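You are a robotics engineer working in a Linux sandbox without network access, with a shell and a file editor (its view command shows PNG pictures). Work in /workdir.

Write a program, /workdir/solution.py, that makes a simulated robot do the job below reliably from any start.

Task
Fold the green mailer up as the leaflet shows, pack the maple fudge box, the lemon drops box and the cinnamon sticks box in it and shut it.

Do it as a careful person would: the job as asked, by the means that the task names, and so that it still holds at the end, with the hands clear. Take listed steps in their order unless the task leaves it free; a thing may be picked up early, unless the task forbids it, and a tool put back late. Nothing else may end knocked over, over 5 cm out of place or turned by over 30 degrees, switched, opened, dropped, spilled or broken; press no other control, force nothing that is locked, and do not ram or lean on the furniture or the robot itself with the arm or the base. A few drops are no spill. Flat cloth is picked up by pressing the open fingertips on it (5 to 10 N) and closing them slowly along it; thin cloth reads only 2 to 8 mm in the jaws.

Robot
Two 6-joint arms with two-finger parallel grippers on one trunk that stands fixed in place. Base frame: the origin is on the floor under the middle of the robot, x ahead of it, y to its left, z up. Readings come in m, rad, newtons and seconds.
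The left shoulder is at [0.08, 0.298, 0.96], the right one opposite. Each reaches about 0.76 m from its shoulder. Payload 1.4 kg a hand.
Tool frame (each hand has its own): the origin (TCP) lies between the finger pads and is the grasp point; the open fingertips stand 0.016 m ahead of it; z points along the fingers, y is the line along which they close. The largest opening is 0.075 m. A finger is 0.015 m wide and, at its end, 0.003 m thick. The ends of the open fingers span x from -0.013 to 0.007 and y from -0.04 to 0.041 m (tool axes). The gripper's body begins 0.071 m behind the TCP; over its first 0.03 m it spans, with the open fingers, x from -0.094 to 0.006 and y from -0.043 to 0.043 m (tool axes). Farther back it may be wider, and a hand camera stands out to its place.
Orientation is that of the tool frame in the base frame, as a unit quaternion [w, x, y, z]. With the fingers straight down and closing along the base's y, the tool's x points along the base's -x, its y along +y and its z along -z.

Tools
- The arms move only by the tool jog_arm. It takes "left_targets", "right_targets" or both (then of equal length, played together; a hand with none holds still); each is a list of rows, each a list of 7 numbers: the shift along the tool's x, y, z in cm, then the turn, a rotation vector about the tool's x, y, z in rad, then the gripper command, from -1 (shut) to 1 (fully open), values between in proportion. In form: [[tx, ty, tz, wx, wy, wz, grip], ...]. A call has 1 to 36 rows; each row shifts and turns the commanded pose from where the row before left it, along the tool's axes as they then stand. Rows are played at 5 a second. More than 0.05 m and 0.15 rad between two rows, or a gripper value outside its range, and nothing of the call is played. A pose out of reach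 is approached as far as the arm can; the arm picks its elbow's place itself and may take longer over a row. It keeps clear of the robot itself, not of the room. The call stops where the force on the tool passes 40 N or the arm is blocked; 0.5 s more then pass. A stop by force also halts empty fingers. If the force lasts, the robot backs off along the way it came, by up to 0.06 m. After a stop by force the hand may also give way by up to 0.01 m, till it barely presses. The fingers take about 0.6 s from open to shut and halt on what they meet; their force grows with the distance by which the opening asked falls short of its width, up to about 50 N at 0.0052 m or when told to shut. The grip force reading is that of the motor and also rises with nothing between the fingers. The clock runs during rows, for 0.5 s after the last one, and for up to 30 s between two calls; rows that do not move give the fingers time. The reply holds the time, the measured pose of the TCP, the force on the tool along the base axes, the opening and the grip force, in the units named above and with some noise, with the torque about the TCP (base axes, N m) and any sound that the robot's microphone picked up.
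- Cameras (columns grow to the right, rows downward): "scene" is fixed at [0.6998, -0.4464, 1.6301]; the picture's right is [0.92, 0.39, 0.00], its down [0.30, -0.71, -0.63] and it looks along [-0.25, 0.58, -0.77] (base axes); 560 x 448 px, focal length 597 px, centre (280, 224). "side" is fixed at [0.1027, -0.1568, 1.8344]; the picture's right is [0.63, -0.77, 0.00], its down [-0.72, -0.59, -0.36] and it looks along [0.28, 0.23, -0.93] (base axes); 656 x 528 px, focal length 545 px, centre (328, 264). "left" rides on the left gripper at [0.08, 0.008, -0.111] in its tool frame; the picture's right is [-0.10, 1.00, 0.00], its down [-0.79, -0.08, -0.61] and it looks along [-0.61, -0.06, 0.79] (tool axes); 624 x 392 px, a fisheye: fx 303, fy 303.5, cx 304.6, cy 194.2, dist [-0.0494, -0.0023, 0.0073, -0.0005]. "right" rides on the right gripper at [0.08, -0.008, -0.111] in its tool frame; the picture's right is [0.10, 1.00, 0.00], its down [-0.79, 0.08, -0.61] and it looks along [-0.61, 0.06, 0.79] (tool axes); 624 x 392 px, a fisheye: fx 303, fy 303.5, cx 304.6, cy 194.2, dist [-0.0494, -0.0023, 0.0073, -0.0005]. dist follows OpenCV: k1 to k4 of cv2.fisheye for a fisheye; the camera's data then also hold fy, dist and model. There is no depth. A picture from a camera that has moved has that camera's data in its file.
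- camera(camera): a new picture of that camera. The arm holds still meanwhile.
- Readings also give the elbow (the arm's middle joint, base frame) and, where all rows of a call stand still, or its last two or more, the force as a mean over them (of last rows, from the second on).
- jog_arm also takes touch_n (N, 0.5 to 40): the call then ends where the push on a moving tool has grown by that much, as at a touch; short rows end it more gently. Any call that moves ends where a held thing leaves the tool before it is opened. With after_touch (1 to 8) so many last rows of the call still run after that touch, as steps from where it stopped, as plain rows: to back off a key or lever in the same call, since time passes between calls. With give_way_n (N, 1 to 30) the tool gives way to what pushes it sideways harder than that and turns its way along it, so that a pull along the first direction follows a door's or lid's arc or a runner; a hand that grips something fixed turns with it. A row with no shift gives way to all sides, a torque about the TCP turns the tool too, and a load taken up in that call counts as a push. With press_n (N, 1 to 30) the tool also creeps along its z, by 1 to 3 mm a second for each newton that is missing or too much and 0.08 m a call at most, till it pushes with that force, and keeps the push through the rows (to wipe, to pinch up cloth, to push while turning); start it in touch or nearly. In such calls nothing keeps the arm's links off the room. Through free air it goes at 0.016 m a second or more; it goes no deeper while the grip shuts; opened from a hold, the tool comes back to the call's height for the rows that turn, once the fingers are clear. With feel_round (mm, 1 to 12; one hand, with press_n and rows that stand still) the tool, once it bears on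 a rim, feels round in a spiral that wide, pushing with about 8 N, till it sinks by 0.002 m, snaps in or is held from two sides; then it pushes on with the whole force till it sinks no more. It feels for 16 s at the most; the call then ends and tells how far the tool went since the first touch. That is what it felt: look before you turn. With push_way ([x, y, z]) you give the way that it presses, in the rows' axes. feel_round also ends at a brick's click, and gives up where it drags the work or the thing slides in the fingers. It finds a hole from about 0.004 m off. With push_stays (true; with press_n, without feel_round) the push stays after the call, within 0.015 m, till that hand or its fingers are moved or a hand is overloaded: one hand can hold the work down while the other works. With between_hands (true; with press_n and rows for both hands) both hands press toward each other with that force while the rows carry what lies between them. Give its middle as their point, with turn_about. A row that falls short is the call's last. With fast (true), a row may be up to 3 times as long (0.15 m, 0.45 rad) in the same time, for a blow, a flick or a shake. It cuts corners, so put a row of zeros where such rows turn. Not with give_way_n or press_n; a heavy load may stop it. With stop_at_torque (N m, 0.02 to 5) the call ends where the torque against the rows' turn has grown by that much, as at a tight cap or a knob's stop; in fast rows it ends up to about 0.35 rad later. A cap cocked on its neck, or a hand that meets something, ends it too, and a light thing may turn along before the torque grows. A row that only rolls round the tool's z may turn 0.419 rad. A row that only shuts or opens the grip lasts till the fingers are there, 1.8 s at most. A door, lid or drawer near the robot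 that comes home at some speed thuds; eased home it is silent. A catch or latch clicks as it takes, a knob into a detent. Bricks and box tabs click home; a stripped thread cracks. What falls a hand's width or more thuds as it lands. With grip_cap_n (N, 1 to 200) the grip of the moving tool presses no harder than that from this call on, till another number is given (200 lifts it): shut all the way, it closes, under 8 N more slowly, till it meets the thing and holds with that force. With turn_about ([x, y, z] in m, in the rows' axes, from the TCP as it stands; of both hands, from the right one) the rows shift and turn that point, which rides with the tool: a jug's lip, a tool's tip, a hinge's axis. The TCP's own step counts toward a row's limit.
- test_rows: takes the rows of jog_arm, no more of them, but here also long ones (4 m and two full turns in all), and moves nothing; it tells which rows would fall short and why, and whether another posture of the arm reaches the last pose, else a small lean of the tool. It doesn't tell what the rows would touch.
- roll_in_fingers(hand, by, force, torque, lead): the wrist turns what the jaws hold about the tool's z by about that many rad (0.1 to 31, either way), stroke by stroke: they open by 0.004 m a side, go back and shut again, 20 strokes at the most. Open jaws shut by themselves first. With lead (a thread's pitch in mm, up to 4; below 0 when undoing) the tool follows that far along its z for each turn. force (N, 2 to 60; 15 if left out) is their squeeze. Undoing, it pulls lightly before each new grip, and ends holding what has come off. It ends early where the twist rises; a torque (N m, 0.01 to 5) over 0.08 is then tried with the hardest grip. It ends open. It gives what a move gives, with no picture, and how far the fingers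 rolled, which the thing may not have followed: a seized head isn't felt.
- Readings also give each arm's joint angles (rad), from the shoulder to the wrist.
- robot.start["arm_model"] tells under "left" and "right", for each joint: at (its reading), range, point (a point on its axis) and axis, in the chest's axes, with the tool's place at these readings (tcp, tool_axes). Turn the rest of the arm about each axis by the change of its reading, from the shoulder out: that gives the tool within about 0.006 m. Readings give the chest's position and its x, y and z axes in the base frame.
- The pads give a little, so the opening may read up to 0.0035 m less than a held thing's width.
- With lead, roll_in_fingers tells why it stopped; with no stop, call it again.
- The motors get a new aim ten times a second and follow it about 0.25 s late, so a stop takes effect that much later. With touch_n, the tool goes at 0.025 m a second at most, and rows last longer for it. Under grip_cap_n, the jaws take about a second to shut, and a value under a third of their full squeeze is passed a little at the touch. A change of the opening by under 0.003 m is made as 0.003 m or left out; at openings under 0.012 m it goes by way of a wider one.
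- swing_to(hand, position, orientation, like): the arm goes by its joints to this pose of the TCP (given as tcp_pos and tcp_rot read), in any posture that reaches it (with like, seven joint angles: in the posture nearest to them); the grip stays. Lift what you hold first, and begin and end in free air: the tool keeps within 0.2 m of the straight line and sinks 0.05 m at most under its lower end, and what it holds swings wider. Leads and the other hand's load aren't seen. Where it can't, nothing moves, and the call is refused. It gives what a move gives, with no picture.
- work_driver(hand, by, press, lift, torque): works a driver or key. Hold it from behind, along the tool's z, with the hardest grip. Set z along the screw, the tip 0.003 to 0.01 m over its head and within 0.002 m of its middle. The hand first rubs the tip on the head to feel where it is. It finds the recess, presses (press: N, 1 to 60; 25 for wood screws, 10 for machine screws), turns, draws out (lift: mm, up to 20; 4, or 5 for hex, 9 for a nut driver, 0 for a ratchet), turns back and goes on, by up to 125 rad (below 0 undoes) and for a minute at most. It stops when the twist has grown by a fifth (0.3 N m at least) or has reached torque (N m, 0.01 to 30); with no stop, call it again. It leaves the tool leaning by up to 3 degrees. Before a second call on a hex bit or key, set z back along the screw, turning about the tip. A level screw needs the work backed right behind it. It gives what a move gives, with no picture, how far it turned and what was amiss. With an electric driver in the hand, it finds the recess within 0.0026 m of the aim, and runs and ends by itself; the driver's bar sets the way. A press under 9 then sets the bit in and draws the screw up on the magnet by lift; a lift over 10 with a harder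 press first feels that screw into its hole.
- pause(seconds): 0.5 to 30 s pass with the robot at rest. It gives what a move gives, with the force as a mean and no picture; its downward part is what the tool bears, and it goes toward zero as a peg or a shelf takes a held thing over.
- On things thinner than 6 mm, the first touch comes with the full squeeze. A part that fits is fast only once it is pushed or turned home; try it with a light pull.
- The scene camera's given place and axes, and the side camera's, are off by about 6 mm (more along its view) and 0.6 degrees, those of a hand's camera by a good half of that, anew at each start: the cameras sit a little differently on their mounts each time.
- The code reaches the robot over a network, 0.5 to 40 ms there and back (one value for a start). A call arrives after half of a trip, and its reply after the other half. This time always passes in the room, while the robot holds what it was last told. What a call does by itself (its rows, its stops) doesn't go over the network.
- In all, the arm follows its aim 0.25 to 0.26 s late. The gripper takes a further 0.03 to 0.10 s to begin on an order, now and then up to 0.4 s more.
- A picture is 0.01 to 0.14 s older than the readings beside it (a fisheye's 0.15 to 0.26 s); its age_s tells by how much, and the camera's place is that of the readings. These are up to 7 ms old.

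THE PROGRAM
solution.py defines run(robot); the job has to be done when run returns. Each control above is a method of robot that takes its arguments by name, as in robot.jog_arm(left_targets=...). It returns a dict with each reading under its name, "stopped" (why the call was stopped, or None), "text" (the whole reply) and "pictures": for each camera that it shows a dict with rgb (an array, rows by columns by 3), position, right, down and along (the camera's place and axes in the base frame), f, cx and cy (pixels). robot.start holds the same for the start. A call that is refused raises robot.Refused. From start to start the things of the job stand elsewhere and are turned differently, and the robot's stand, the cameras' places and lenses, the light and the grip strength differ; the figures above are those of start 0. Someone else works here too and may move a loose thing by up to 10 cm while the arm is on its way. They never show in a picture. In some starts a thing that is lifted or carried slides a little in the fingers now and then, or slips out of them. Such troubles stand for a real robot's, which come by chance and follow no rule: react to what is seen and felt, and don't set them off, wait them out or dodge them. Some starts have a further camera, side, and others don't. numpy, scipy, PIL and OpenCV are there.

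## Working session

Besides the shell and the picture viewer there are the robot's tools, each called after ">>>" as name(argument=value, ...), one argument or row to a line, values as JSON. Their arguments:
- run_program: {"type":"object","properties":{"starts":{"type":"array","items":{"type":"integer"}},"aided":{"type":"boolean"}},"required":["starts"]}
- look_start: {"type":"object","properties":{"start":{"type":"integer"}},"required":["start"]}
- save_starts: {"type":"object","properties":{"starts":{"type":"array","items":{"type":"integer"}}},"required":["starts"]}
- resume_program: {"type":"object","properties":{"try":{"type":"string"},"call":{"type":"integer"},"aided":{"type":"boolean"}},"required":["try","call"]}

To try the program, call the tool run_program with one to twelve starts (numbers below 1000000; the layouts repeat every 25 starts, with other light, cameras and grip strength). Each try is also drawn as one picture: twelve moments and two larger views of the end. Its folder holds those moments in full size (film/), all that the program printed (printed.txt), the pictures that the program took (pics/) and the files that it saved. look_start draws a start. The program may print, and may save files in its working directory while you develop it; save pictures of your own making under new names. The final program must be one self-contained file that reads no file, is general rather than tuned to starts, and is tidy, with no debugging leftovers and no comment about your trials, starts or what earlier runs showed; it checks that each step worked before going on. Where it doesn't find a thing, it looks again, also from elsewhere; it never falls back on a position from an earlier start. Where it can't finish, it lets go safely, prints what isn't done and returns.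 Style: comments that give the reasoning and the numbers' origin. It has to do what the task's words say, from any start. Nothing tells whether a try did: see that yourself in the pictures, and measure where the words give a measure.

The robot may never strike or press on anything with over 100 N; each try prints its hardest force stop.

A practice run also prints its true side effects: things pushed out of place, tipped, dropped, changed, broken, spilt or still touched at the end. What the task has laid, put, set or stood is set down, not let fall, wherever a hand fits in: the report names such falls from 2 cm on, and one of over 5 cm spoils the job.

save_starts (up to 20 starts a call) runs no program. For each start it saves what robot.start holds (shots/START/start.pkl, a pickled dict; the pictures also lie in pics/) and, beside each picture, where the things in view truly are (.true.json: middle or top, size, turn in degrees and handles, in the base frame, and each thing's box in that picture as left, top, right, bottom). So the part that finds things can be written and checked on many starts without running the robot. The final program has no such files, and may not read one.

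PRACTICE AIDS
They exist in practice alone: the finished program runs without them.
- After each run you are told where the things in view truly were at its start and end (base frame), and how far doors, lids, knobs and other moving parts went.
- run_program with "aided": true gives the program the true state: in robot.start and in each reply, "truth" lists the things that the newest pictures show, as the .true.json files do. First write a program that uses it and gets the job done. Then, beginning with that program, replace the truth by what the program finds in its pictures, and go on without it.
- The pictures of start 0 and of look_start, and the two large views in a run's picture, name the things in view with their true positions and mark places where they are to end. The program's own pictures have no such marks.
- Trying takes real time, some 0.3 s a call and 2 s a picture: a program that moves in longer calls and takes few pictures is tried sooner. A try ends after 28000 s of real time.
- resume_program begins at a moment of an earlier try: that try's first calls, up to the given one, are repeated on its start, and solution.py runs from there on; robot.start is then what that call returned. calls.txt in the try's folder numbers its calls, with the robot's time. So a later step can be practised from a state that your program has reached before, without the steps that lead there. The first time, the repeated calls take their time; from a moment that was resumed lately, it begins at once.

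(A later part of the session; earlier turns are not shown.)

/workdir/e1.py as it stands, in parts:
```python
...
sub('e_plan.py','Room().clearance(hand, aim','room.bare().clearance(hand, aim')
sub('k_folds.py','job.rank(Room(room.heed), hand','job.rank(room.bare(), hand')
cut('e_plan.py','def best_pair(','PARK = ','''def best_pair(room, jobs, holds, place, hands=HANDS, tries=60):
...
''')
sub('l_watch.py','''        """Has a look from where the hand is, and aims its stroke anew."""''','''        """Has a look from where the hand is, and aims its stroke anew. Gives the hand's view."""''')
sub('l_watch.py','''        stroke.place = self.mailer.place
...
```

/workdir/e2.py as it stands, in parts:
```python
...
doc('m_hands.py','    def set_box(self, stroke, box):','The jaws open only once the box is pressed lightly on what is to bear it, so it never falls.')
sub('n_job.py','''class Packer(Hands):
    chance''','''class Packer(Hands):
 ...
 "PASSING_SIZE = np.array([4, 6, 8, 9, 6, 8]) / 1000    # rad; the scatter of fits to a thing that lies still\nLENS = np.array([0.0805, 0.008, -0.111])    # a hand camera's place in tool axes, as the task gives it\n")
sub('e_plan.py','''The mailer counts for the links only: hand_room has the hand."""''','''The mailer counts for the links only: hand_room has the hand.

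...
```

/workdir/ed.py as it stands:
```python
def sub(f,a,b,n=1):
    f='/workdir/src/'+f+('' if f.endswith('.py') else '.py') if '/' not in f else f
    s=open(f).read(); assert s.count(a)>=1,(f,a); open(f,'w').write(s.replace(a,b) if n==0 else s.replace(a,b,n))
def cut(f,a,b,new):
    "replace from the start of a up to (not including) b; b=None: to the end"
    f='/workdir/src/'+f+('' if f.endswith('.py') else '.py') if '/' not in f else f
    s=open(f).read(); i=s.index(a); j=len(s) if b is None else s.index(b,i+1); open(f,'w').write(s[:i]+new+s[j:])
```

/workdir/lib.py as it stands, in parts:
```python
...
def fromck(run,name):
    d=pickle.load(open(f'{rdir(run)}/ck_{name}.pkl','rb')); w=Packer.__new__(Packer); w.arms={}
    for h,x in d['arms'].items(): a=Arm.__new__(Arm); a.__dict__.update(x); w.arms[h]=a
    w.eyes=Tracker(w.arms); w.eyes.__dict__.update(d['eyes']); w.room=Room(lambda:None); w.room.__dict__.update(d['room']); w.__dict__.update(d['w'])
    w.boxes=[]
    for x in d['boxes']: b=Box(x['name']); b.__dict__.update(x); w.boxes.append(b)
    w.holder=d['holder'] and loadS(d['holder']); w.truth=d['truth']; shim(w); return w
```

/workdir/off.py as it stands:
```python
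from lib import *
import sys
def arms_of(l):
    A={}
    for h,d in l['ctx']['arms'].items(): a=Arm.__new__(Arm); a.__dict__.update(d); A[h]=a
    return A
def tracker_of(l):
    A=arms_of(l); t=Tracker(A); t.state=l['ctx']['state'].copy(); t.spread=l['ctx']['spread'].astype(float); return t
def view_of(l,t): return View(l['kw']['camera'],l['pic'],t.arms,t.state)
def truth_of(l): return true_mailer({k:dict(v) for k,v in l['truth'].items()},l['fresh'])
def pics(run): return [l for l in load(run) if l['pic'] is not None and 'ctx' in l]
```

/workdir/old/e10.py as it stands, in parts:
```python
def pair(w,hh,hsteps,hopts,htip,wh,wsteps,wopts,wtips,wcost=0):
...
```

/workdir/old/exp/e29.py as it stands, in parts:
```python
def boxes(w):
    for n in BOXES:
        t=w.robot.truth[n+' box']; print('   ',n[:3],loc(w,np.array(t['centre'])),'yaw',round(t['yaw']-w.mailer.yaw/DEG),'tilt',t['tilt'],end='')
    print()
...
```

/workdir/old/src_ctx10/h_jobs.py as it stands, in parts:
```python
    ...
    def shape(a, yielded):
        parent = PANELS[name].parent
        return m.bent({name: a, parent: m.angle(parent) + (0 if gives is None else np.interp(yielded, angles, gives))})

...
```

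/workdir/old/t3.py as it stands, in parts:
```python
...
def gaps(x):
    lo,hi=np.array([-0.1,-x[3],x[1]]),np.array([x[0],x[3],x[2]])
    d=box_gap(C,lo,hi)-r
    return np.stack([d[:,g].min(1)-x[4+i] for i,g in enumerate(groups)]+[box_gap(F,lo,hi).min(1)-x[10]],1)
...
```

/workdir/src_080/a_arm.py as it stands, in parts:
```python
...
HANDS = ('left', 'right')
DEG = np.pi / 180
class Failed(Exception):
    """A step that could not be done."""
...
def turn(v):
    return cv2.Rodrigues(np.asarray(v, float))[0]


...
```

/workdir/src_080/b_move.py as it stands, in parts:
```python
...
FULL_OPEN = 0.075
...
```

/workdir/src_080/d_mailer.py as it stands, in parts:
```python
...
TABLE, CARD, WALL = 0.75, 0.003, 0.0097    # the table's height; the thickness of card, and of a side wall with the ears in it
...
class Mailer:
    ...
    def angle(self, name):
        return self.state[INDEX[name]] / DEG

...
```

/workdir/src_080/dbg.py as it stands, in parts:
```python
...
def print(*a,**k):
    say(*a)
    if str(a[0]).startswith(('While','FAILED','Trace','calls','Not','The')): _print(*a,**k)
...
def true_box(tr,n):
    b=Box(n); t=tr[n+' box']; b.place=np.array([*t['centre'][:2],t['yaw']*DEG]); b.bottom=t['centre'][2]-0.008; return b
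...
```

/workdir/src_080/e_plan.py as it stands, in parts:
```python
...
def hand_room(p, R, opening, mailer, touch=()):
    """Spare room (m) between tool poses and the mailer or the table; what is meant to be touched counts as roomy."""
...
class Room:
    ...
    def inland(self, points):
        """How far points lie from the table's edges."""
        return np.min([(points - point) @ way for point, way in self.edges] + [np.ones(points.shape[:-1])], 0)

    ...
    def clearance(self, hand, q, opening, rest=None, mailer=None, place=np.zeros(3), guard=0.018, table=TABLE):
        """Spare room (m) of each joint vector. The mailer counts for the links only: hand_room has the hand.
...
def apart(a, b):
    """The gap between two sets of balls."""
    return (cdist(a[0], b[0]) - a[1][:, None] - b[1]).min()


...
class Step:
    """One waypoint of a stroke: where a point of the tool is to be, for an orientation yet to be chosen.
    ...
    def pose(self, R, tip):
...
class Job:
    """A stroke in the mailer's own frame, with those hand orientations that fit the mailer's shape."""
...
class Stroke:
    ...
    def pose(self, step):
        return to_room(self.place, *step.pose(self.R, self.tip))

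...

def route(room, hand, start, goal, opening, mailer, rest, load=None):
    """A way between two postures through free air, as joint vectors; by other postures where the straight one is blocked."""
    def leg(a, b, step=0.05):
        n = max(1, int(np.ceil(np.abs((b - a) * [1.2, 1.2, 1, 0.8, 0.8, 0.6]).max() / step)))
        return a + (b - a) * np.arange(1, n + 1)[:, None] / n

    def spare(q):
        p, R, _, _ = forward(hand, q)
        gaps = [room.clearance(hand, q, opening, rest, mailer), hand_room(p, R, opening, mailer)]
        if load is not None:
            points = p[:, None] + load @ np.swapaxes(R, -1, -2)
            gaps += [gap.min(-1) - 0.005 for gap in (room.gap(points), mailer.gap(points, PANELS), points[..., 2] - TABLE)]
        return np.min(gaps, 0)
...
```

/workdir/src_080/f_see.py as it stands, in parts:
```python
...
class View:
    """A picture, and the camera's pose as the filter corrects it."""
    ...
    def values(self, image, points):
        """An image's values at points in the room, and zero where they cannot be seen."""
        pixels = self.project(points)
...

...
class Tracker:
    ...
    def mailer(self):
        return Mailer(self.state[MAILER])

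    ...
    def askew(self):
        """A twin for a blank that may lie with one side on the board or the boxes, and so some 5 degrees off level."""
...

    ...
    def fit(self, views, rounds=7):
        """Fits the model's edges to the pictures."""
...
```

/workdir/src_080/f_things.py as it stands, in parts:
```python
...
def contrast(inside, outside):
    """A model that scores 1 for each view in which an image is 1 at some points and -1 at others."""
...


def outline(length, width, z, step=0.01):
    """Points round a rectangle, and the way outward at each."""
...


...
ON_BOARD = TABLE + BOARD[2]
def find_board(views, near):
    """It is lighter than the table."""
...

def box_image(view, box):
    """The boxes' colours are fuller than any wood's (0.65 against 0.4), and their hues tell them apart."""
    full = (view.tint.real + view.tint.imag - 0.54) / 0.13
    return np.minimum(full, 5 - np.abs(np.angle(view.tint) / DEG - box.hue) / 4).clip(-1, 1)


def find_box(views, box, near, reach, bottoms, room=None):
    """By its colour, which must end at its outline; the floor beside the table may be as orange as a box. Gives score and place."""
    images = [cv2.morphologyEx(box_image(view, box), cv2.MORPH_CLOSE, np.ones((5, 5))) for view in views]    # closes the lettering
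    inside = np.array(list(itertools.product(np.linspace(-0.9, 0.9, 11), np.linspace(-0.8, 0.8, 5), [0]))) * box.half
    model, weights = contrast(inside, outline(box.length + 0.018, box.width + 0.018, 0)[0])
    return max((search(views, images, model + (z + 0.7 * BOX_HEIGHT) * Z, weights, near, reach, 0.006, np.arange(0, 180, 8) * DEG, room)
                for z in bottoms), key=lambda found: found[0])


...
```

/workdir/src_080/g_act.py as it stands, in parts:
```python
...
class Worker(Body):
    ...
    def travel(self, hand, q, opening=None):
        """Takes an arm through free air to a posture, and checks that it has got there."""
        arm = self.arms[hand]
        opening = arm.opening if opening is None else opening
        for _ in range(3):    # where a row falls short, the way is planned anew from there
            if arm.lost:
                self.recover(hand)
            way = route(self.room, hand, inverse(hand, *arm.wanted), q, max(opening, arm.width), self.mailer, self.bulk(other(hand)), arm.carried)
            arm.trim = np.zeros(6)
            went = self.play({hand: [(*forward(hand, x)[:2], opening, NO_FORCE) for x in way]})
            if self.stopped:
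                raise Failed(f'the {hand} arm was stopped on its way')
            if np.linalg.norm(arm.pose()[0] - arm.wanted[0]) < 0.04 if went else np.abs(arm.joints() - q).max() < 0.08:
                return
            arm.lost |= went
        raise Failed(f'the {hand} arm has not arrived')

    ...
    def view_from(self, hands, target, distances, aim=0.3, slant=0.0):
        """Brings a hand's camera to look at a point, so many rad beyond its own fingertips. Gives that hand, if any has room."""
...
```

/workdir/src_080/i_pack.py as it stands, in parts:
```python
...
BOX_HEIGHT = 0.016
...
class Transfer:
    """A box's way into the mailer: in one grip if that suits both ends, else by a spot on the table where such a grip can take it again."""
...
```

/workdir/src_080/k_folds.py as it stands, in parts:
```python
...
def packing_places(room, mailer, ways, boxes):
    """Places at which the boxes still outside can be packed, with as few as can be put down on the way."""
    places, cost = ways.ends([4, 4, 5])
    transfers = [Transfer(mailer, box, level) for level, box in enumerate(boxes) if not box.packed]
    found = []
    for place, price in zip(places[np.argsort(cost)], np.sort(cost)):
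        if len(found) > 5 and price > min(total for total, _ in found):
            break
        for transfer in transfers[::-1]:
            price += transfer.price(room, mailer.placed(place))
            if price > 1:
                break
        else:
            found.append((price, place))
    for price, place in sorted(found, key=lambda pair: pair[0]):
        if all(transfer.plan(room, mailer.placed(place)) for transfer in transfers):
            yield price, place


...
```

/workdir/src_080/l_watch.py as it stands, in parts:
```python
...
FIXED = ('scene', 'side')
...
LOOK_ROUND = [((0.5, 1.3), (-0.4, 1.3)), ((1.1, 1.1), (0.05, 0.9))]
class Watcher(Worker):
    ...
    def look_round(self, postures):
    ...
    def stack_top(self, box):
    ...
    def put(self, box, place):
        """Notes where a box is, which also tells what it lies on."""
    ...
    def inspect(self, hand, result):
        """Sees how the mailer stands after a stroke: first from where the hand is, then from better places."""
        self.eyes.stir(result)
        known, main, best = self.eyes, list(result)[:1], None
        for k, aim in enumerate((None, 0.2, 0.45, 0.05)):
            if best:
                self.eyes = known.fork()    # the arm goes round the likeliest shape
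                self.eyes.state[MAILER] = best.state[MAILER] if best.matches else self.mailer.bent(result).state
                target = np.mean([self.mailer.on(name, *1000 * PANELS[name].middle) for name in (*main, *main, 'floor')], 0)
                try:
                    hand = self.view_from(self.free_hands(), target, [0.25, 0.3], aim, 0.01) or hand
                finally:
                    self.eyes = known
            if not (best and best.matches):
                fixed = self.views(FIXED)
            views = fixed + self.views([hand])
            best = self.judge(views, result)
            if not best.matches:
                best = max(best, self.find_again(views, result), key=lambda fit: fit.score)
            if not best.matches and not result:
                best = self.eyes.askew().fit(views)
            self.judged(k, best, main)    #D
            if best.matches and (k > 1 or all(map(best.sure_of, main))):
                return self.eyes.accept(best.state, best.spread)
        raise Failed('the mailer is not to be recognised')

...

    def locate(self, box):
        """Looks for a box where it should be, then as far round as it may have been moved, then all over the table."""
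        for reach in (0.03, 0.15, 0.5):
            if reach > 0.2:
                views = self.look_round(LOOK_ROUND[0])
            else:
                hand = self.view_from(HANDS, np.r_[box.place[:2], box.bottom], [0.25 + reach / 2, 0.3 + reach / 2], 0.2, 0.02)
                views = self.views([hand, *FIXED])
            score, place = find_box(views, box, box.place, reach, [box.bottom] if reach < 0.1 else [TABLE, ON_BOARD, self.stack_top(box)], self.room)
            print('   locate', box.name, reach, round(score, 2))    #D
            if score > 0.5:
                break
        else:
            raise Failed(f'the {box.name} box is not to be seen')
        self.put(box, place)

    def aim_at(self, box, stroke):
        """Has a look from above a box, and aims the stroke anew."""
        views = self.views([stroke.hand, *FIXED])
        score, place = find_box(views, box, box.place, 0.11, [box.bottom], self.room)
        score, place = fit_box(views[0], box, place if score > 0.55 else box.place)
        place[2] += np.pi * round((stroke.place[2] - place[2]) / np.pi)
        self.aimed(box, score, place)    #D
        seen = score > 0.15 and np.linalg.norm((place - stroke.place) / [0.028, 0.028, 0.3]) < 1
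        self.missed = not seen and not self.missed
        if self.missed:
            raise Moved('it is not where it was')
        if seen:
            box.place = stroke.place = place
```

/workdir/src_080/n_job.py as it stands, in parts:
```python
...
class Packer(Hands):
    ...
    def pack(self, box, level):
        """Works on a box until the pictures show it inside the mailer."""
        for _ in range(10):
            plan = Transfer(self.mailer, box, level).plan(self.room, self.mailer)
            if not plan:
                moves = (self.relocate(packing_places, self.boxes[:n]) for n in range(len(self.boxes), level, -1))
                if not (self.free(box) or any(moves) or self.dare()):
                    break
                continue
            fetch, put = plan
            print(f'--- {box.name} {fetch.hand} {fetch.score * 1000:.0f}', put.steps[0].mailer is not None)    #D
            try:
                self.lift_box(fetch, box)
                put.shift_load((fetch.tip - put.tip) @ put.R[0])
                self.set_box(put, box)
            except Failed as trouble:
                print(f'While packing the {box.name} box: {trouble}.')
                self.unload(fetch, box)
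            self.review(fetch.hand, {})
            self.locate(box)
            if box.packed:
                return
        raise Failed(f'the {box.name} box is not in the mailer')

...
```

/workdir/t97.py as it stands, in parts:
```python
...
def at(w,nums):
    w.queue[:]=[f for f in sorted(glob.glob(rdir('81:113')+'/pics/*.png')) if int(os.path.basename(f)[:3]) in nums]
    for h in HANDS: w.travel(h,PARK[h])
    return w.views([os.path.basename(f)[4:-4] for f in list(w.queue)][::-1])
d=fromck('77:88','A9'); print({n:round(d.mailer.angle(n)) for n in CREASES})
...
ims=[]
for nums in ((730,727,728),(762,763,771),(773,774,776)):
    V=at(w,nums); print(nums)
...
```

View /workdir/v/s.png

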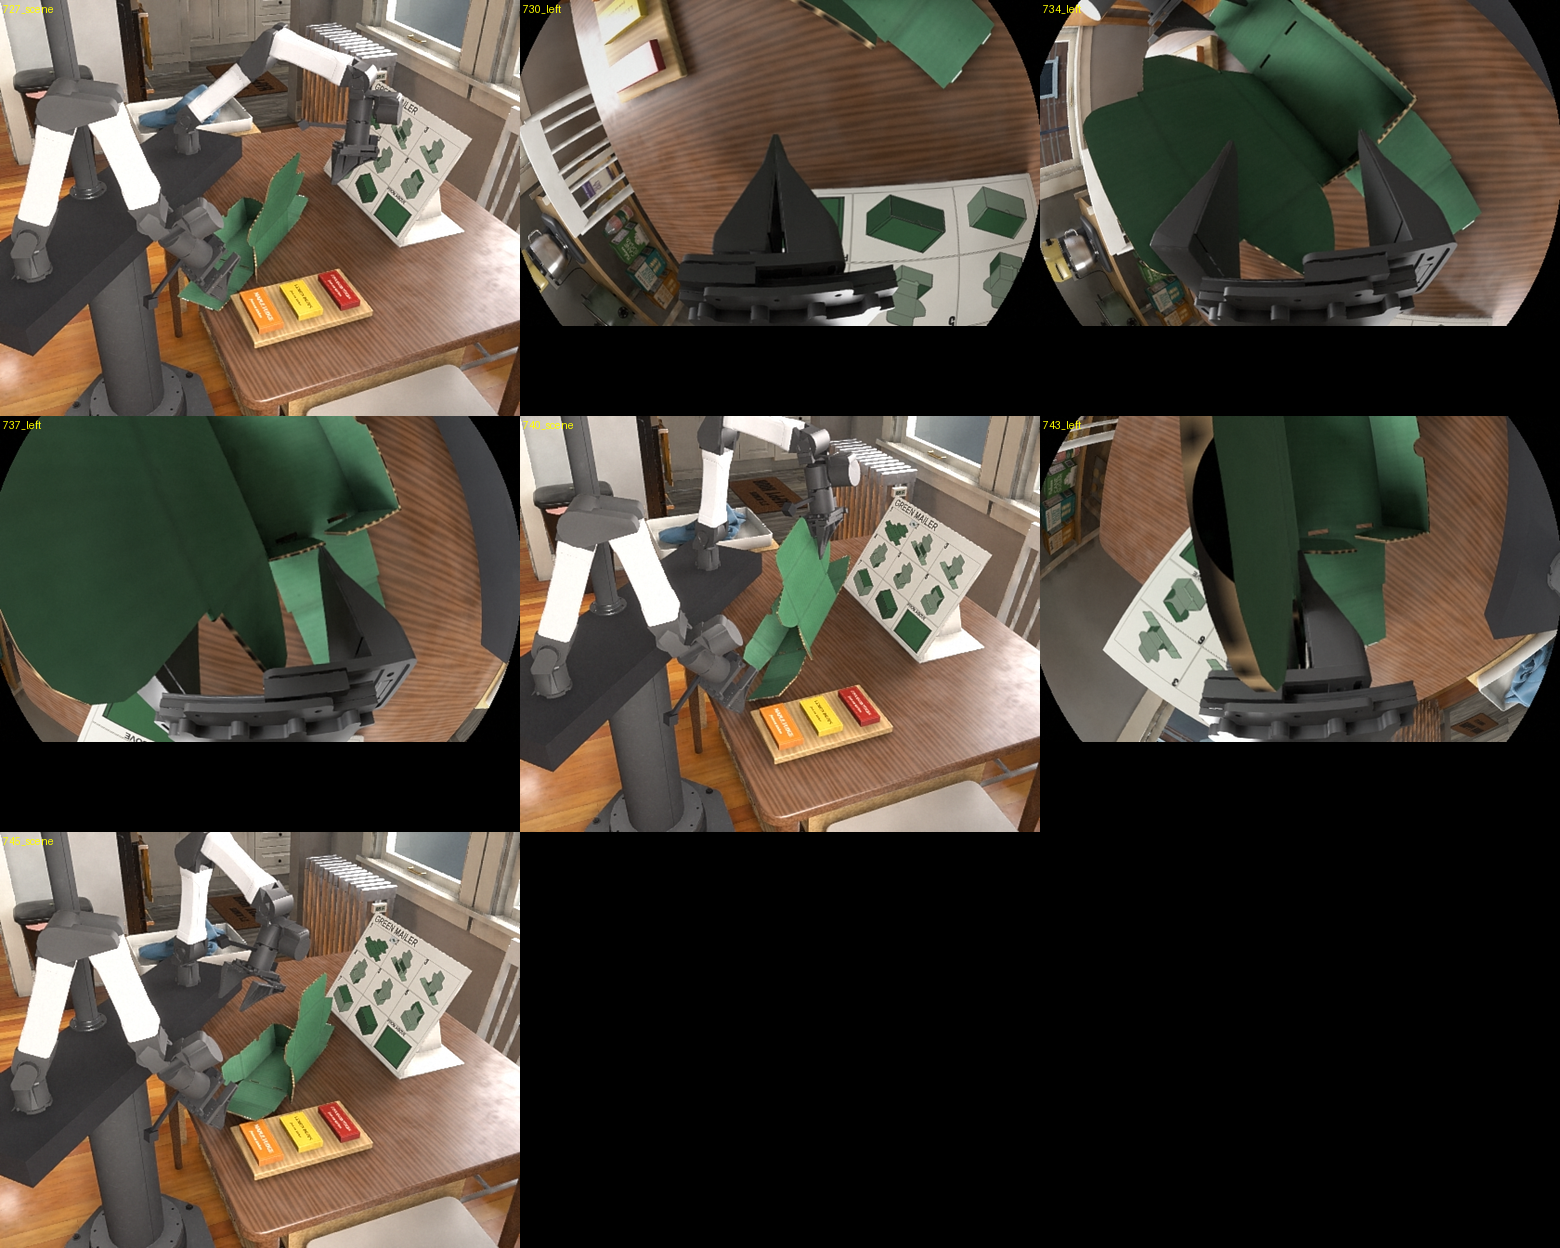

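```bash
cd /workdir; sed -n 112,135p src/g_act.py; sed -i 's/for f in list(w.queue)\]\[::-1\])/for f in list(w.queue)])/; s/(730,727,728),//' t97.py; sed -i 's/^    for h in HANDS: w.travel(h,PARK\[h\])/    w.queue.reverse()\n    for h in HANDS: w.travel(h,PARK[h])/' t97.py; OMP_NUM_THREADS=1 python t97.py
```

```text
    def view_from(self, hands, target, distances, aim=0.3, slant=0.0):
        """Brings a hand's camera to look at a point, so many rad beyond its own fingertips. Gives that hand, if any has room."""
        options = np.tile(spread(-Z, 50, 12, 12), (len(distances), 1, 1))
        sight = turn([0, aim, 0]) @ unit(-LENS * [1, 0, 1])
        tips = LENS * [1, 0, 1] + np.repeat(distances, len(options) // len(distances))[:, None] * sight
        step, strokes = Step(target, FULL_OPEN, self.mailer), []
        for hand in hands:
            effort = 0.0005 * np.abs(inverse(hand, *step.pose(options, tips)) - self.arms[hand].q_read).sum(1)
            job = Job([step], options, tips, effort + slant * (1 + (options @ sight)[:, 2]))
            strokes += best_strokes(self.room, [job], hand, np.zeros(3), self.bulk(other(hand)) if self.holder else None)
        for stroke in sorted(strokes, key=lambda s: -s.score):
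            try:
                self.begin(stroke)
                return stroke.hand
            except Failed as trouble:
                print(f'While taking the camera round: {trouble}.')
        return None

    def note(self, *a):    #D
        pass    #D
survey 4.11 [np.float64(1.52), np.float64(1.51), np.float64(2.83)]
{'front': 92, 'back': 92, 'lid': -31, 'tuck': 0, 'front ear L': 85, 'back ear L': 82, 'wing L': 1, 'outer L': -1, 'top L': 0, 'inner L': 13, 'front ear R': -32, 'back ear R': -39, 'wing R': -6, 'outer R': -1, 'top R': 1, 'inner R': 1}
(762, 763, 771)
plain 348 528 72 False [0.405 0.144 0 0 0 -1.611] {'front': 83, 'lid': -13, 'tuck': 18, 'outer L': -7, 'outer R': 8}
again 348 528 72 False [0.405 0.144 0 0 0 -1.611] {'front': 83, 'lid': -13, 'tuck': 18, 'outer L': -7, 'outer R': 8}
askew 531 572 447 True [0.407 0.139 0.009 -0.074 0.003 -1.611] {'front': 80, 'lid': -13, 'tuck': 5, 'inner R': 14}
lid-60 437 686 113 False [0.406 0.139 0.009 -0.071 0.007 -1.612] {'front': 80, 'lid': -59, 'tuck': -8, 'inner R': 14}
lid-30 541 574 478 True [0.406 0.139 0.008 -0.072 0.015 -1.613] {'front': 80, 'back': 87, 'lid': 2, 'back ear R': -32, 'top R': 6, 'inner R': 14}
lid0 538 571 480 True [0.406 0.139 0.008 -0.071 0.016 -1.613] {'front': 80, 'back': 87, 'lid': 2, 'back ear R': -32, 'top R': 6, 'inner R': 14}
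lid30 535 569 471 True [0.406 0.139 0.008 -0.071 0.016 -1.613] {'front': 80, 'back': 86, 'lid': 3, 'back ear R': -32, 'top R': 6, 'inner R': 14}
(773, 774, 776)
plain 418 613 122 False [0.405 0.144 0 0 0 -1.611] {'front': 81, 'lid': -11, 'tuck': 15, 'outer L': -8, 'front ear R': -27, 'outer R': 7, 'top R': 6, 'inner R': 7}
again 402 605 88 False [0.404 0.143 0 0 0 -1.614] {'front': 83, 'lid': -11, 'tuck': 14, 'outer L': -8, 'outer R': 8}
askew 602 666 466 True [0.406 0.139 0.008 -0.069 0.009 -1.612] {'front': 80, 'lid': -2, 'inner R': 14}
lid-60 488 762 119 False [0.406 0.139 0.009 -0.066 0.006 -1.613] {'front': 80, 'lid': -55, 'tuck': -6, 'inner R': 14}
lid-30 612 666 523 True [0.406 0.139 0.008 -0.069 0.01 -1.614] {'front': 80, 'lid': 1, 'inner R': 14}
lid0 611 666 525 True [0.406 0.139 0.008 -0.069 0.01 -1.614] {'front': 80, 'back': 87, 'lid': 1, 'inner R': 15}
lid30 439 645 183 True [0.406 0.139 0.008 -0.069 0.012 -1.612] {'front': 80, 'back': 86, 'lid': 24, 'tuck': 15, 'wing L': -17, 'back ear R': -34, 'wing R': -13, 'inner R': 14}
```

```bash
cd /workdir; cp -r src src_081; cat > e90.py <<'E'
from ed import *
sub('f_things.py','''def box_image(view, box):
    """The boxes' colours are fuller than any wood's (0.65 against 0.4), and their hues tell them apart."""
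    full = (view.tint.real + view.tint.imag - 0.54) / 0.13
    return np.minimum(full, 5 - np.abs(np.angle(view.tint) / DEG - box.hue) / 4).clip(-1, 1)
''','''def box_image(view, box, low=-1, high=1):
    """The boxes' colours are fuller than any wood's (0.65 against 0.4), and their hues tell them apart."""
    full = (view.tint.real + view.tint.imag - 0.54) / 0.13
    return np.minimum(full, 5 - np.abs(np.angle(view.tint) / DEG - box.hue) / 4).clip(low, high)


CLEARLY = 1.2    # a box scores up to 1.7 in each view that shows it; the board's corners score up to 0.9 in all
''')
sub('f_things.py','''    """By its colour, which must end at its outline; the floor beside the table may be as orange as a box. Gives score and place."""
    images = [cv2.morphologyEx(box_image(view, box), cv2.MORPH_CLOSE''','''    """By its colour, which must end at its outline; the floor beside the table may be as orange as a box. Gives score and place.

    Shade makes all colours fuller and glare makes them paler, so the image keeps a wide range here."""
    images = [cv2.morphologyEx(box_image(view, box, -1.5, 2.5), cv2.MORPH_CLOSE''')
cut('l_watch.py','    def locate(self, box):','    def aim_at(','''    def locate(self, box, enough=CLEARLY):
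        """Looks for a box where it should be. Unless it shows clearly there, views from all round are added, and the search widens."""
        hand = self.view_from(HANDS, np.r_[box.place[:2], box.bottom], [0.265, 0.315], 0.2, 0.02)
        views = self.views([hand, *FIXED])
        score, place = find_box(views, box, box.place, 0.03, [box.bottom], self.room)
        print('   locate', box.name, 0.03, round(score, 2))    #D
        for postures, reach in zip(LOOK_ROUND, (0.15, 0.5)):    # someone may have moved it by 0.1 m, and a dropped box may be anywhere
            if score < enough:
                views += self.look_round(postures)
                score, place = find_box(views, box, box.place, reach, [TABLE, ON_BOARD, self.stack_top(box)], self.room)
                print('   locate', box.name, reach, round(score, 2))    #D
                enough = CLEARLY
        if score < 0.7 * CLEARLY:
            raise Failed(f'the {box.name} box is not to be seen')
        self.put(box, place)

''')
sub('l_watch.py','place if score > 0.55 else box.place','place if score > 0.8 * CLEARLY else box.place')
sub('l_watch.py','''            if not best.matches and not result:
                best = self.eyes.askew().fit(views)''','''            if not best.matches and (k > 1 or not result):
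                best = max(best, self.eyes.askew().fit(views), key=lambda fit: fit.score)''')
sub('g_act.py','''            job = Job([step], options, tips,''','''            job = Job(steps, options, tips,''')
sub('g_act.py','''        step, strokes = Step(target, FULL_OPEN, self.mailer), []''','''        # no card may stand between the fingers either, for they may shut as the hand goes on
        steps, strokes = [Step(target, opening, self.mailer) for opening in (FULL_OPEN, FULL_OPEN / 2, 0)], []''')
sub('g_act.py','*step.pose(options, tips)) - self','*steps[0].pose(options, tips)) - self')
sub('g_act.py','q, max(opening, arm.width), self.mailer','q, (opening, arm.width), self.mailer')
sub('e_plan.py','def route(room, hand, start, goal, opening, mailer, rest, load=None):','def route(room, hand, start, goal, openings, mailer, rest, load=None):')
sub('e_plan.py','''        gaps = [room.clearance(hand, q, opening, rest, mailer), hand_room(p, R, opening, mailer)]''','''        gaps = [room.clearance(hand, q, max(openings), rest, mailer), hand_room(p, R, max(openings), mailer)]
        if np.ptp(openings) > 0.02:    # the jaws open or shut on the way
            gaps.append(hand_room(p, R, min(openings), mailer))''')
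sub('k_folds.py','in sorted(found, key=lambda pair: pair[0]):','in sorted(found, key=lambda pair: pair[0])[:15]:')
sub('n_job.py','''        for _ in range(10):
            plan = Transfer(self.mailer, box, level).plan(self.room, self.mailer)
            if not plan:
''','''        doubted = False
        for _ in range(12):
            plan = Transfer(self.mailer, box, level).plan(self.room, self.mailer)
            if not plan and not doubted:    # it may only seem so
                doubted = True
                self.locate(box, np.inf)
                continue
            if not plan:
''')
E
cat ed.py; python e90.py; grep -n "route(" src/*.py; grep -n "def locate" -B1 -A3 src/dbg.py x_run.py
```

```text
def sub(f,a,b,n=1):
    f='/workdir/src/'+f+('' if f.endswith('.py') else '.py') if '/' not in f else f
    s=open(f).read(); assert s.count(a)>=1,(f,a); open(f,'w').write(s.replace(a,b) if n==0 else s.replace(a,b,n))
def cut(f,a,b,new):
    "replace from the start of a up to (not including) b; b=None: to the end"
    f='/workdir/src/'+f+('' if f.endswith('.py') else '.py') if '/' not in f else f
    s=open(f).read(); i=s.index(a); j=len(s) if b is None else s.index(b,i+1); open(f,'w').write(s[:i]+new+s[j:])
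src/e_plan.py:328:def route(room, hand, start, goal, openings, mailer, rest, load=None):
src/g_act.py:30:            way = route(self.room, hand, inverse(hand, *arm.wanted), q, (opening, arm.width), self.mailer, self.bulk(other(hand)), arm.carried)
x_run.py-15-    w.info=dict(before=w.eyes.state.copy(),result=result); _inspect(w,hand,result); w.info=None
x_run.py:16:def locate(w,box):
x_run.py-17-    w.info=dict(box=box.name); _locate(w,box); w.info=None
x_run.py-18-    if w.robot.truth: b=true_box(w.robot.truth,box.name); say('    ',w.robot.n,box.name,box.packed,'true',loc(w,np.r_[b.place[:2],b.bottom]),round((b.place[2]-w.mailer.yaw)/DEG),'tilt',w.robot.truth[box.name+' box']['tilt'],'err',((box.place-b.place)[:2]*1000).round())
x_run.py-19-Watcher.check,Watcher.inspect,Watcher.locate=check,inspect,locate
```

```bash
cd /workdir; sed -i 's/^def locate(w,box):/def locate(w,box,*a):/; s/_locate(w,box); w.info=None/_locate(w,box,*a); w.info=None/' x_run.py; cat > t98.py <<'E'
from off import *
import glob
runs=[d for d in sorted(glob.glob('runs/07[6-9]_*'))][int(sys.argv[1])::2]
for d in runs:
    run=d[5:8]+':'+d.split('start')[1]
    try: P=pics(run); w=fromck(run,'survey')
    except Exception as e: continue
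    G=[l for l in P if 'look_round' in l['ctx']['by'] and 'survey' in l['ctx']['by']]
    V=[View(l['kw']['camera'],l['pic'],arms_of(l),w.eyes.state) for l in G]; m=w.mailer
    _,near=max((find_box(V,b,m.place,0.55,[ON_BOARD]) for b in w.boxes[1:]),key=lambda f:f[0]); _,board=find_board(V,near)
    F=[find_box(V,b,board,0.16,[ON_BOARD]) for b in w.boxes]
    dev=[round(1000*np.linalg.norm((f[1]-b.place)[:2])) for f,b in zip(F,w.boxes)]
    # false matches: away from the board, and on it with the true one masked
    false=[find_box(V,b,m.place+[0.02,0.1,0],0.12,[TABLE],w.room)[0] for b in w.boxes[:2]]
    far=w.boxes[2].place+0.7*(w.boxes[2].place-w.boxes[1].place)*[1,1,0]
    false+=[find_box(V,w.boxes[0],far,0.12,[TABLE,ON_BOARD],w.room)[0]]
    print(run,len(V),'scores',[round(float(f[0]),2) for f in F],'dev',dev,'board',round(1000*np.linalg.norm(board[:2]-w.room.blocks['board'][0][:2])),'false',np.round(false,2),flush=True)
E
export OMP_NUM_THREADS=1; timeout 280 python t98.py 0 > o1.txt 2>&1 & timeout 280 python t98.py 1 > o2.txt 2>&1; wait; cat o1.txt o2.txt
```

```text
Traceback (most recent call last):
  File "/workdir/t98.py", line 12, in <module>
    dev=[round(1000*np.linalg.norm((f[1]-b.place)[:2])) for f,b in zip(F,w.boxes)]
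                                    ~~~~^~~~~~~~
TypeError: unsupported operand type(s) for -: 'float' and 'NoneType'
Traceback (most recent call last):
  File "/workdir/t98.py", line 12, in <module>
    dev=[round(1000*np.linalg.norm((f[1]-b.place)[:2])) for f,b in zip(F,w.boxes)]
                                    ~~~~^~~~~~~~
TypeError: unsupported operand type(s) for -: 'float' and 'NoneType'
```

```bash
cd /workdir; sed -i "s/w=fromck(run,'survey')/w=fromck(run,'calib')/" t98.py; export OMP_NUM_THREADS=1; timeout 280 python t98.py 0 > o1.txt 2>&1 & timeout 280 python t98.py 1 > o2.txt 2>&1; wait; cat o1.txt o2.txt
```

```text
076:75 6 scores [2.25, 2.35, 5.59] dev [0, 0, 0] board 0 false [0.56 0.45 0.96]
076:83 6 scores [2.72, 3.9, 5.3] dev [2, 3, 2] board 0 false [0.62 0.42 1.07]
076:92 6 scores [3.02, 4.48, 5.8] dev [0, 3, 3] board 0 false [0.65 0.43 1.02]
076:96 6 scores [2.56, 2.07, 6.02] dev [0, 0, 0] board 0 false [0.49 0.44 0.75]
076:98 6 scores [3.12, 3.81, 4.45] dev [0, 6, 0] board 0 false [0.64 0.43 0.86]
077:60 6 scores [3.29, 5.66, 6.18] dev [4, 2, 0] board 0 false [0.59 0.45 0.93]
077:67 6 scores [2.85, 2.54, 5.6] dev [0, 4, 3] board 0 false [0.58 0.44 0.59]
077:79 6 scores [1.83, 4.49, 6.35] dev [3, 0, 0] board 0 false [1.12 0.44 1.22]
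077:84 6 scores [1.36, 1.94, 5.18] dev [2, 0, 0] board 0 false [1.02 0.44 1.15]
077:88 6 scores [1.38, 2.49, 4.15] dev [6, 0, 0] board 0 false [0.5 0.44 0.95]
077:96 6 scores [2.59, 2.11, 5.99] dev [3, 0, 0] board 0 false [0.48 0.44 0.78]
078:100 6 scores [2.08, 3.12, 5.69] dev [2, 0, 2] board 0 false [0.56 0.43 0.97]
078:102 6 scores [2.98, 3.43, 4.94] dev [2, 0, 0] board 0 false [0.55 0.44 0.59]
078:104 6 scores [2.01, 4.85, 6.64] dev [0, 3, 0] board 0 false [1.19 0.42 1.2]
078:106 6 scores [2.61, 3.48, 4.85] dev [0, 2, 3] board 0 false [0.69 0.45 0.85]
078:108 6 scores [3.2, 4.58, 5.41] dev [0, 0, 4] board 0 false [0.64 0.43 0.99]
078:110 6 scores [2.92, 3.41, 5.38] dev [0, 2, 2] board 0 false [0.45 0.44 0.73]
079:102 6 scores [2.95, 3.42, 4.94] dev [2, 2, 0] board 0 false [0.51 0.43 0.58]
079:109 12 scores [1.35, 1.47, 4.62] dev [39, 4, 0] board 0 false [1 0.57 1.42]
079:127 6 scores [2.32, 3.21, 3.59] dev [3, 0, 0] board 0 false [0.45 0.43 1.07]
079:139 6 scores [2.32, 2.6, 4.91] dev [2, 2, 3] board 0 false [1.04 0.45 1.07]
079:141 6 scores [2.64, 4.04, 5.9] dev [4, 0, 0] board 0 false [0.97 0.29 1.32]
079:145 6 scores [3.28, 3.78, 5.07] dev [2, 2, 0] board 0 false [0.44 0.44 0.96]
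076:62 6 scores [4.41, 4.09, 4.74] dev [2, 2, 2] board 0 false [0.44 0.47 0.89]
076:78 6 scores [3.13, 3.72, 5.64] dev [4, 2, 0] board 0 false [0.5 0.44 0.98]
076:90 6 scores [3.68, 4.27, 5.03] dev [0, 2, 0] board 0 false [1.42 0.43 0.92]
076:95 6 scores [2.14, 1.71, 4.54] dev [2, 0, 0] board 0 false [0.44 0.44 0.76]
076:97 6 scores [3.98, 3.84, 4.52] dev [0, 0, 3] board 0 false [0.44 0.45 1.12]
076:99 6 scores [2.58, 2.8, 5.61] dev [0, 3, 0] board 0 false [1.08 0.43 0.9]
077:62 6 scores [4.38, 4.08, 4.75] dev [2, 0, 2] board 3 false [0.44 0.47 0.9]
077:77 6 scores [1.8, 2.56, 3.44] dev [2, 4, 2] board 0 false [0.45 0.44 0.88]
077:83 6 scores [2.74, 3.9, 5.25] dev [2, 4, 0] board 0 false [0.62 0.42 1.05]
077:86 6 scores [1.09, 2.33, 5.4] dev [62, 0, 0] board 0 false [0.84 0.44 0.85]
077:94 6 scores [2.79, 2.22, 4.43] dev [0, 0, 0] board 0 false [0.45 0.44 0.69]
077:97 6 scores [3.98, 3.81, 4.54] dev [3, 0, 3] board 0 false [0.44 0.43 1.1]
078:101 6 scores [1.47, 1.39, 5.12] dev [6, 0, 0] board 0 false [0.46 0.46 0.99]
078:103 6 scores [3.39, 2.55, 4.51] dev [2, 3, 3] board 0 false [0.45 0.44 0.72]
078:105 6 scores [2.61, 3.53, 4.92] dev [0, 2, 0] board 0 false [1.08 0.44 0.89]
078:107 6 scores [2.3, 2.23, 5.29] dev [0, 2, 2] board 0 false [0.51 0.44 0.76]
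078:109 12 scores [1.37, 1.45, 4.65] dev [8, 20, 0] board 0 false [1.01 0.55 1.41]
078:111 6 scores [2.04, 5.1, 6.02] dev [2, 2, 2] board 0 false [0.93 0.44 1.07]
079:104 6 scores [2.0, 4.78, 6.58] dev [2, 2, 0] board 0 false [1.21 0.42 1.2]
079:124 6 scores [4.09, 4.35, 4.9] dev [0, 2, 0] board 2 false [0.67 0.43 0.64]
079:132 6 scores [1.96, 4.2, 6.18] dev [6, 0, 3] board 0 false [0.66 0.43 1]
079:140 6 scores [3.46, 4.51, 4.63] dev [2, 2, 0] board 0 false [0.49 0.45 0.9]
079:143 6 scores [3.77, 5.51, 5.14] dev [0, 0, 2] board 0 false [0.44 0.43 1.13]
079:148 6 scores [3.14, 3.69, 4.91] dev [6, 0, 2] board 0 false [1.08 0.45 0.75]
```

```bash
cd /workdir; cat > var.py <<'E'
from off import *
import glob
G_=find_box.__globals__
def sweep2(views, images, model, weights, centre, reach, cell, yaws, room=None):
    n, m = int(reach / cell), int(np.linalg.norm(model[:, :2], axis=1).max() / cell) + 1
    grid = centre[:2] + cell * np.mgrid[-n - m:n + m + 1, -n - m:n + m + 1].transpose(1, 2, 0)
    layer = sum(view.values(image, np.dstack([grid, np.full(grid.shape[:2], model[0,2])])) for view, image in zip(views, images))
    off_table = 0 if room is None else room.inland(np.dstack([grid, 0 * grid[..., 0]])[m:-m, m:-m]) < 0.01
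    best = -np.inf, None
    for yaw in yaws:
        cells = m + np.round(model @ turn(yaw * Z).T / cell).astype(int)
        sums = np.tensordot(weights,[layer[i:i + 2 * n + 1, j:j + 2 * n + 1] for i, j, _ in cells],1).min(0) - 9 * off_table
        i, j = np.unravel_index(sums.argmax(), sums.shape)
        if sums[i, j] > best[0]: best = sums[i, j], np.r_[grid[m + i, m + j], yaw]
    return best
def finder(lo,hi,mix):
    def f(views,box,near,reach,z,room=None):
        images=[cv2.morphologyEx(box_image(v,box,lo,hi),cv2.MORPH_CLOSE,np.ones((5,5))) for v in views]
        inside=np.array(list(itertools.product(np.linspace(-0.9,0.9,11),np.linspace(-0.8,0.8,5),[0])))*box.half
        rim,out=outline(box.length+0.018,box.width+0.018,0); model,w=contrast(inside,rim); W=[]
        for way in (X,-X,Y,-Y):
            a=(inside/ (box.half+Z)@way>0.1)*1.0; b=(out@way>0.5)*1.0; W.append(mix*np.r_[0.5*a/a.sum(),-0.5*b/b.sum()]+(1-mix)*w)
        W=np.array(W); model=model+(z+0.7*BOX_HEIGHT)*Z; yaws=np.arange(0,180,8)*DEG
        _,p=sweep2(views,images,model,W,near,reach,0.006,yaws,room)
        return sweep2(views,images,model,W,p,0.009,0.002,p[2]+8*DEG*np.linspace(-1,1,9))
    return f
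VAR=[finder(-1,1,0),finder(-1,1,1),finder(-1.5,2.5,1),finder(-1.5,2.5,0.6),finder(-2.5,3.5,1)]
runs=[d for d in sorted(glob.glob('runs/07[6-9]_*'))][int(sys.argv[1])::2]
for d in runs:
    run=d[5:8]+':'+d.split('start')[1]
    try: P=pics(run); w=fromck(run,'calib')
    except Exception as e: continue
    G=[l for l in P if 'look_round' in l['ctx']['by'] and 'survey' in l['ctx']['by']][:6]
    V=[View(l['kw']['camera'],l['pic'],arms_of(l),w.eyes.state) for l in G]; m=w.mailer
    far=w.boxes[2].place+0.7*(w.boxes[2].place-w.boxes[1].place)*[1,1,0]; row=[]
    for f in VAR:
        b=w.boxes[0]; s,p=f(V,b,b.place,0.12,ON_BOARD); l=w.boxes[1]; s1,p1=f(V,l,l.place,0.12,ON_BOARD)
        row+=[s*(np.linalg.norm((p-b.place)[:2])<0.02),s1*(np.linalg.norm((p1-l.place)[:2])<0.02),max(f(V,b,m.place+[0.02,0.1,0],0.12,TABLE,w.room)[0],f(V,b,far,0.12,ON_BOARD,w.room)[0])]
    print('S',run,*np.round(row,2),flush=True)
    k=0
    while k<len(P):
        l=P[k]; info=l['ctx']['info']
        if not(info and 'box' in info and l['kw']['camera'] in HANDS and 'look_round' not in l['ctx']['by']): k+=1; continue
        G=[l]; k+=1
        while k<len(P) and P[k]['kw']['camera'] not in HANDS and P[k]['n']==G[-1]['n']+1: G.append(P[k]); k+=1
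        name=info['box']
        if name.startswith('cinn'): continue
        t=tracker_of(l); V=[view_of(x,t) for x in G]; b=true_box(G[-1]['truth'],name)
        off=(t.mailer.place-truth_of(G[-1]).place)*[1,1,0]; row=[]
        for f in VAR:
            s,p=f(V,b,b.place+off,0.02,b.bottom,w.room)
            if f is VAR[0] and s>1.3: break
            s2,p2=f(V,b,b.place+off,0.13,b.bottom,w.room)
            e=np.linalg.norm((p2-b.place-off)[:2]); a=abs(((p2[2]-b.place[2])/DEG+90)%180-90)
            row.append(f'{s:.2f}'+(f'!{s2:.2f}' if e>0.025 or a>15 else '     '))
        if row: print('L',run,l['n'],name[:5],round((b.bottom-TABLE)*1000),' '.join(row),flush=True)
E
export OMP_NUM_THREADS=1; timeout 400 python var.py 0 > o1.txt 2>&1 & timeout 400 python var.py 1 > o2.txt 2>&1; wait; cat o1.txt o2.txt | grep '^L' | sort -k6,6n | head -48; cat o1.txt o2.txt | grep -v '^[LS]'; cat o1.txt o2.txt | grep '^S' | python -c "
import sys,numpy as np
A=np.array([[float(x) for x in l.split()[2:]] for l in sys.stdin]); np.set_printoptions(precision=2,linewidth=200)
for k in range(0,A.shape[1],3): print('maple',np.sort(A[:,k])[:7],'lemon',np.sort(A[:,k+1])[:5],'false',np.sort(A[:,k+2])[::-1][:7])"
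```

```text
L 076:75 799 lemon 16 0.30!0.47 0.19!0.36 0.26!0.54 0.30!0.60 0.35!0.85
L 077:94 904 maple 16 0.31!0.36 0.20!0.29 0.24!0.33 0.27!0.37 0.25!0.36
L 077:94 899 maple 16 0.32!0.49 0.19!0.26 0.17!0.37 0.20!0.41 0.11!0.45
L 078:100 730 lemon 16 0.33!0.53 0.25!0.32 0.25!0.48 0.35!0.53 0.33!0.65
L 078:100 735 lemon 16 0.36!0.49 0.32!0.39 0.42!0.54 0.37!0.57 0.45!0.75
L 079:109 745 maple 16 0.42!0.54 0.17!0.37 0.28!0.47 0.40!0.57 0.37!0.74
L 078:101 899 lemon 16 0.43!0.43 0.22!0.34 0.33!0.58 0.42!0.62 0.52!0.97
L 078:101 894 lemon 16 0.47!0.51 0.17!0.43 0.38!0.64 0.41!0.68 0.38!1.01
L 077:94 926 lemon 16 0.48!0.48 0.29!0.32 0.38!0.50 0.48!0.48 0.43!0.74
L 078:100 725 maple 16 0.51      0.48      0.60      0.62      0.68     
L 077:86 805 lemon 16 0.53      0.28      0.36!0.51 0.53      0.57!1.00
L 077:94 1015 lemon 16 0.57      0.33!0.33 0.40!0.45 0.49!0.52 0.42!0.56
L 077:86 800 lemon 16 0.58      0.33      0.39!0.38 0.49!0.49 0.58!0.66
L 079:132 832 maple 16 0.59      0.60      0.70      0.69      0.70     
L 076:75 794 maple 16 0.61      0.38!0.38 0.56!0.59 0.63!0.67 0.71!0.71
L 076:75 804 lemon 16 0.64      0.52      0.68      0.74      0.73     
L 076:95 756 maple 16 0.64!0.64 0.18!0.41 0.28!0.44 0.42!0.54 0.54!0.53
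L 076:95 761 lemon 16 0.66      0.49      0.57      0.62      0.60!0.77
L 079:109 750 lemon 16 0.71      0.52      0.78      0.82      0.98!0.94
L 076:92 800 maple 0 0.75!0.77 0.59      0.63!0.72 0.74!0.83 0.63!0.83
L 076:99 718 maple 16 0.75      0.68      0.81      0.84      0.56     
L 078:101 1001 lemon 16 0.78      0.59      0.78      0.83      0.84!0.84
L 078:101 1006 lemon 16 0.81      0.57      0.83      0.88      0.92!0.92
L 078:101 941 maple 16 0.82      0.51      0.59      0.74      0.61     
L 077:79 801 maple 16 0.83      0.83      1.05      1.04      1.07     
L 079:109 813 lemon 16 0.83      0.46!0.59 0.65!0.79 0.84!0.87 1.05!1.03
L 077:84 812 maple 16 0.85      0.71      1.04      1.08      1.04     
L 079:104 785 maple 16 0.88      0.67      1.15      1.23      1.15     
L 078:101 884 maple 16 0.90      0.60      0.53      0.65      0.52!0.52
L 078:105 722 maple 16 0.90      0.88      1.04      1.03      1.05     
L 077:88 897 maple 16 0.92      0.72      0.95      0.96      0.95     
L 077:96 804 maple 16 0.92      0.81      1.04      1.07      1.13     
L 077:86 795 maple 16 0.93      0.91      0.91      0.92      0.87     
L 076:99 760 maple 16 0.94      0.68      1.10      1.22      1.15     
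L 076:95 863 lemon 16 0.97      0.84      1.08      1.09      1.09     
L 079:127 947 maple 3 0.97      0.96      1.44      1.47      1.94     
L 077:77 1019 maple 3 1.00      0.99      1.63      1.63      2.12     
L 077:77 1059 lemon 19 1.00      1.00      1.70      1.71      2.19     
L 079:127 1001 lemon 19 1.00      1.00      1.66      1.67      2.16     
L 077:77 947 maple 16 1.02      0.94      1.34      1.39      1.34     
L 076:95 877 lemon 16 1.03      0.70      0.79      0.88      0.85     
L 077:84 817 lemon 16 1.04      0.96      1.24      1.29      1.28     
L 076:96 754 lemon 16 1.06      0.86      1.02      1.08      1.02     
L 079:132 837 lemon 16 1.06      0.71      0.91      1.10      1.19     
L 079:141 763 maple 16 1.08      1.00      1.26      1.31      1.28     
L 079:141 844 maple 0 1.08      0.85      1.36      1.49      1.36     
L 077:88 853 maple 16 1.10      0.83      0.99      1.05      0.99     
L 079:132 892 maple 0 1.12      0.88      1.22      1.32      1.22     
maple [0.   0.   0.98 1.07 1.07 1.08 1.08] lemon [0.76 0.78 1.13 1.4  1.56] false [1.12 0.88 0.84 0.84 0.82 0.81 0.78]
maple [0.   0.   0.   0.   0.   0.66 0.67] lemon [0.55 0.55 1.04 1.11 1.15] false [0.81 0.69 0.65 0.55 0.54 0.54 0.53]
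maple [0.   0.   0.   0.   0.   0.   1.11] lemon [0.84 0.85 1.22 1.35 1.38] false [1.15 0.98 0.85 0.81 0.77 0.75 0.74]
maple [0.   0.   0.   0.   0.   0.   1.22] lemon [0.91 0.93 1.27 1.48 1.5 ] false [1.3  1.03 0.9  0.88 0.86 0.85 0.82]
maple [0.   0.   0.   0.   0.   0.   1.07] lemon [0.   0.   1.29 1.29 1.64] false [1.53 1.52 1.29 1.27 1.22 1.2  1.19]
```

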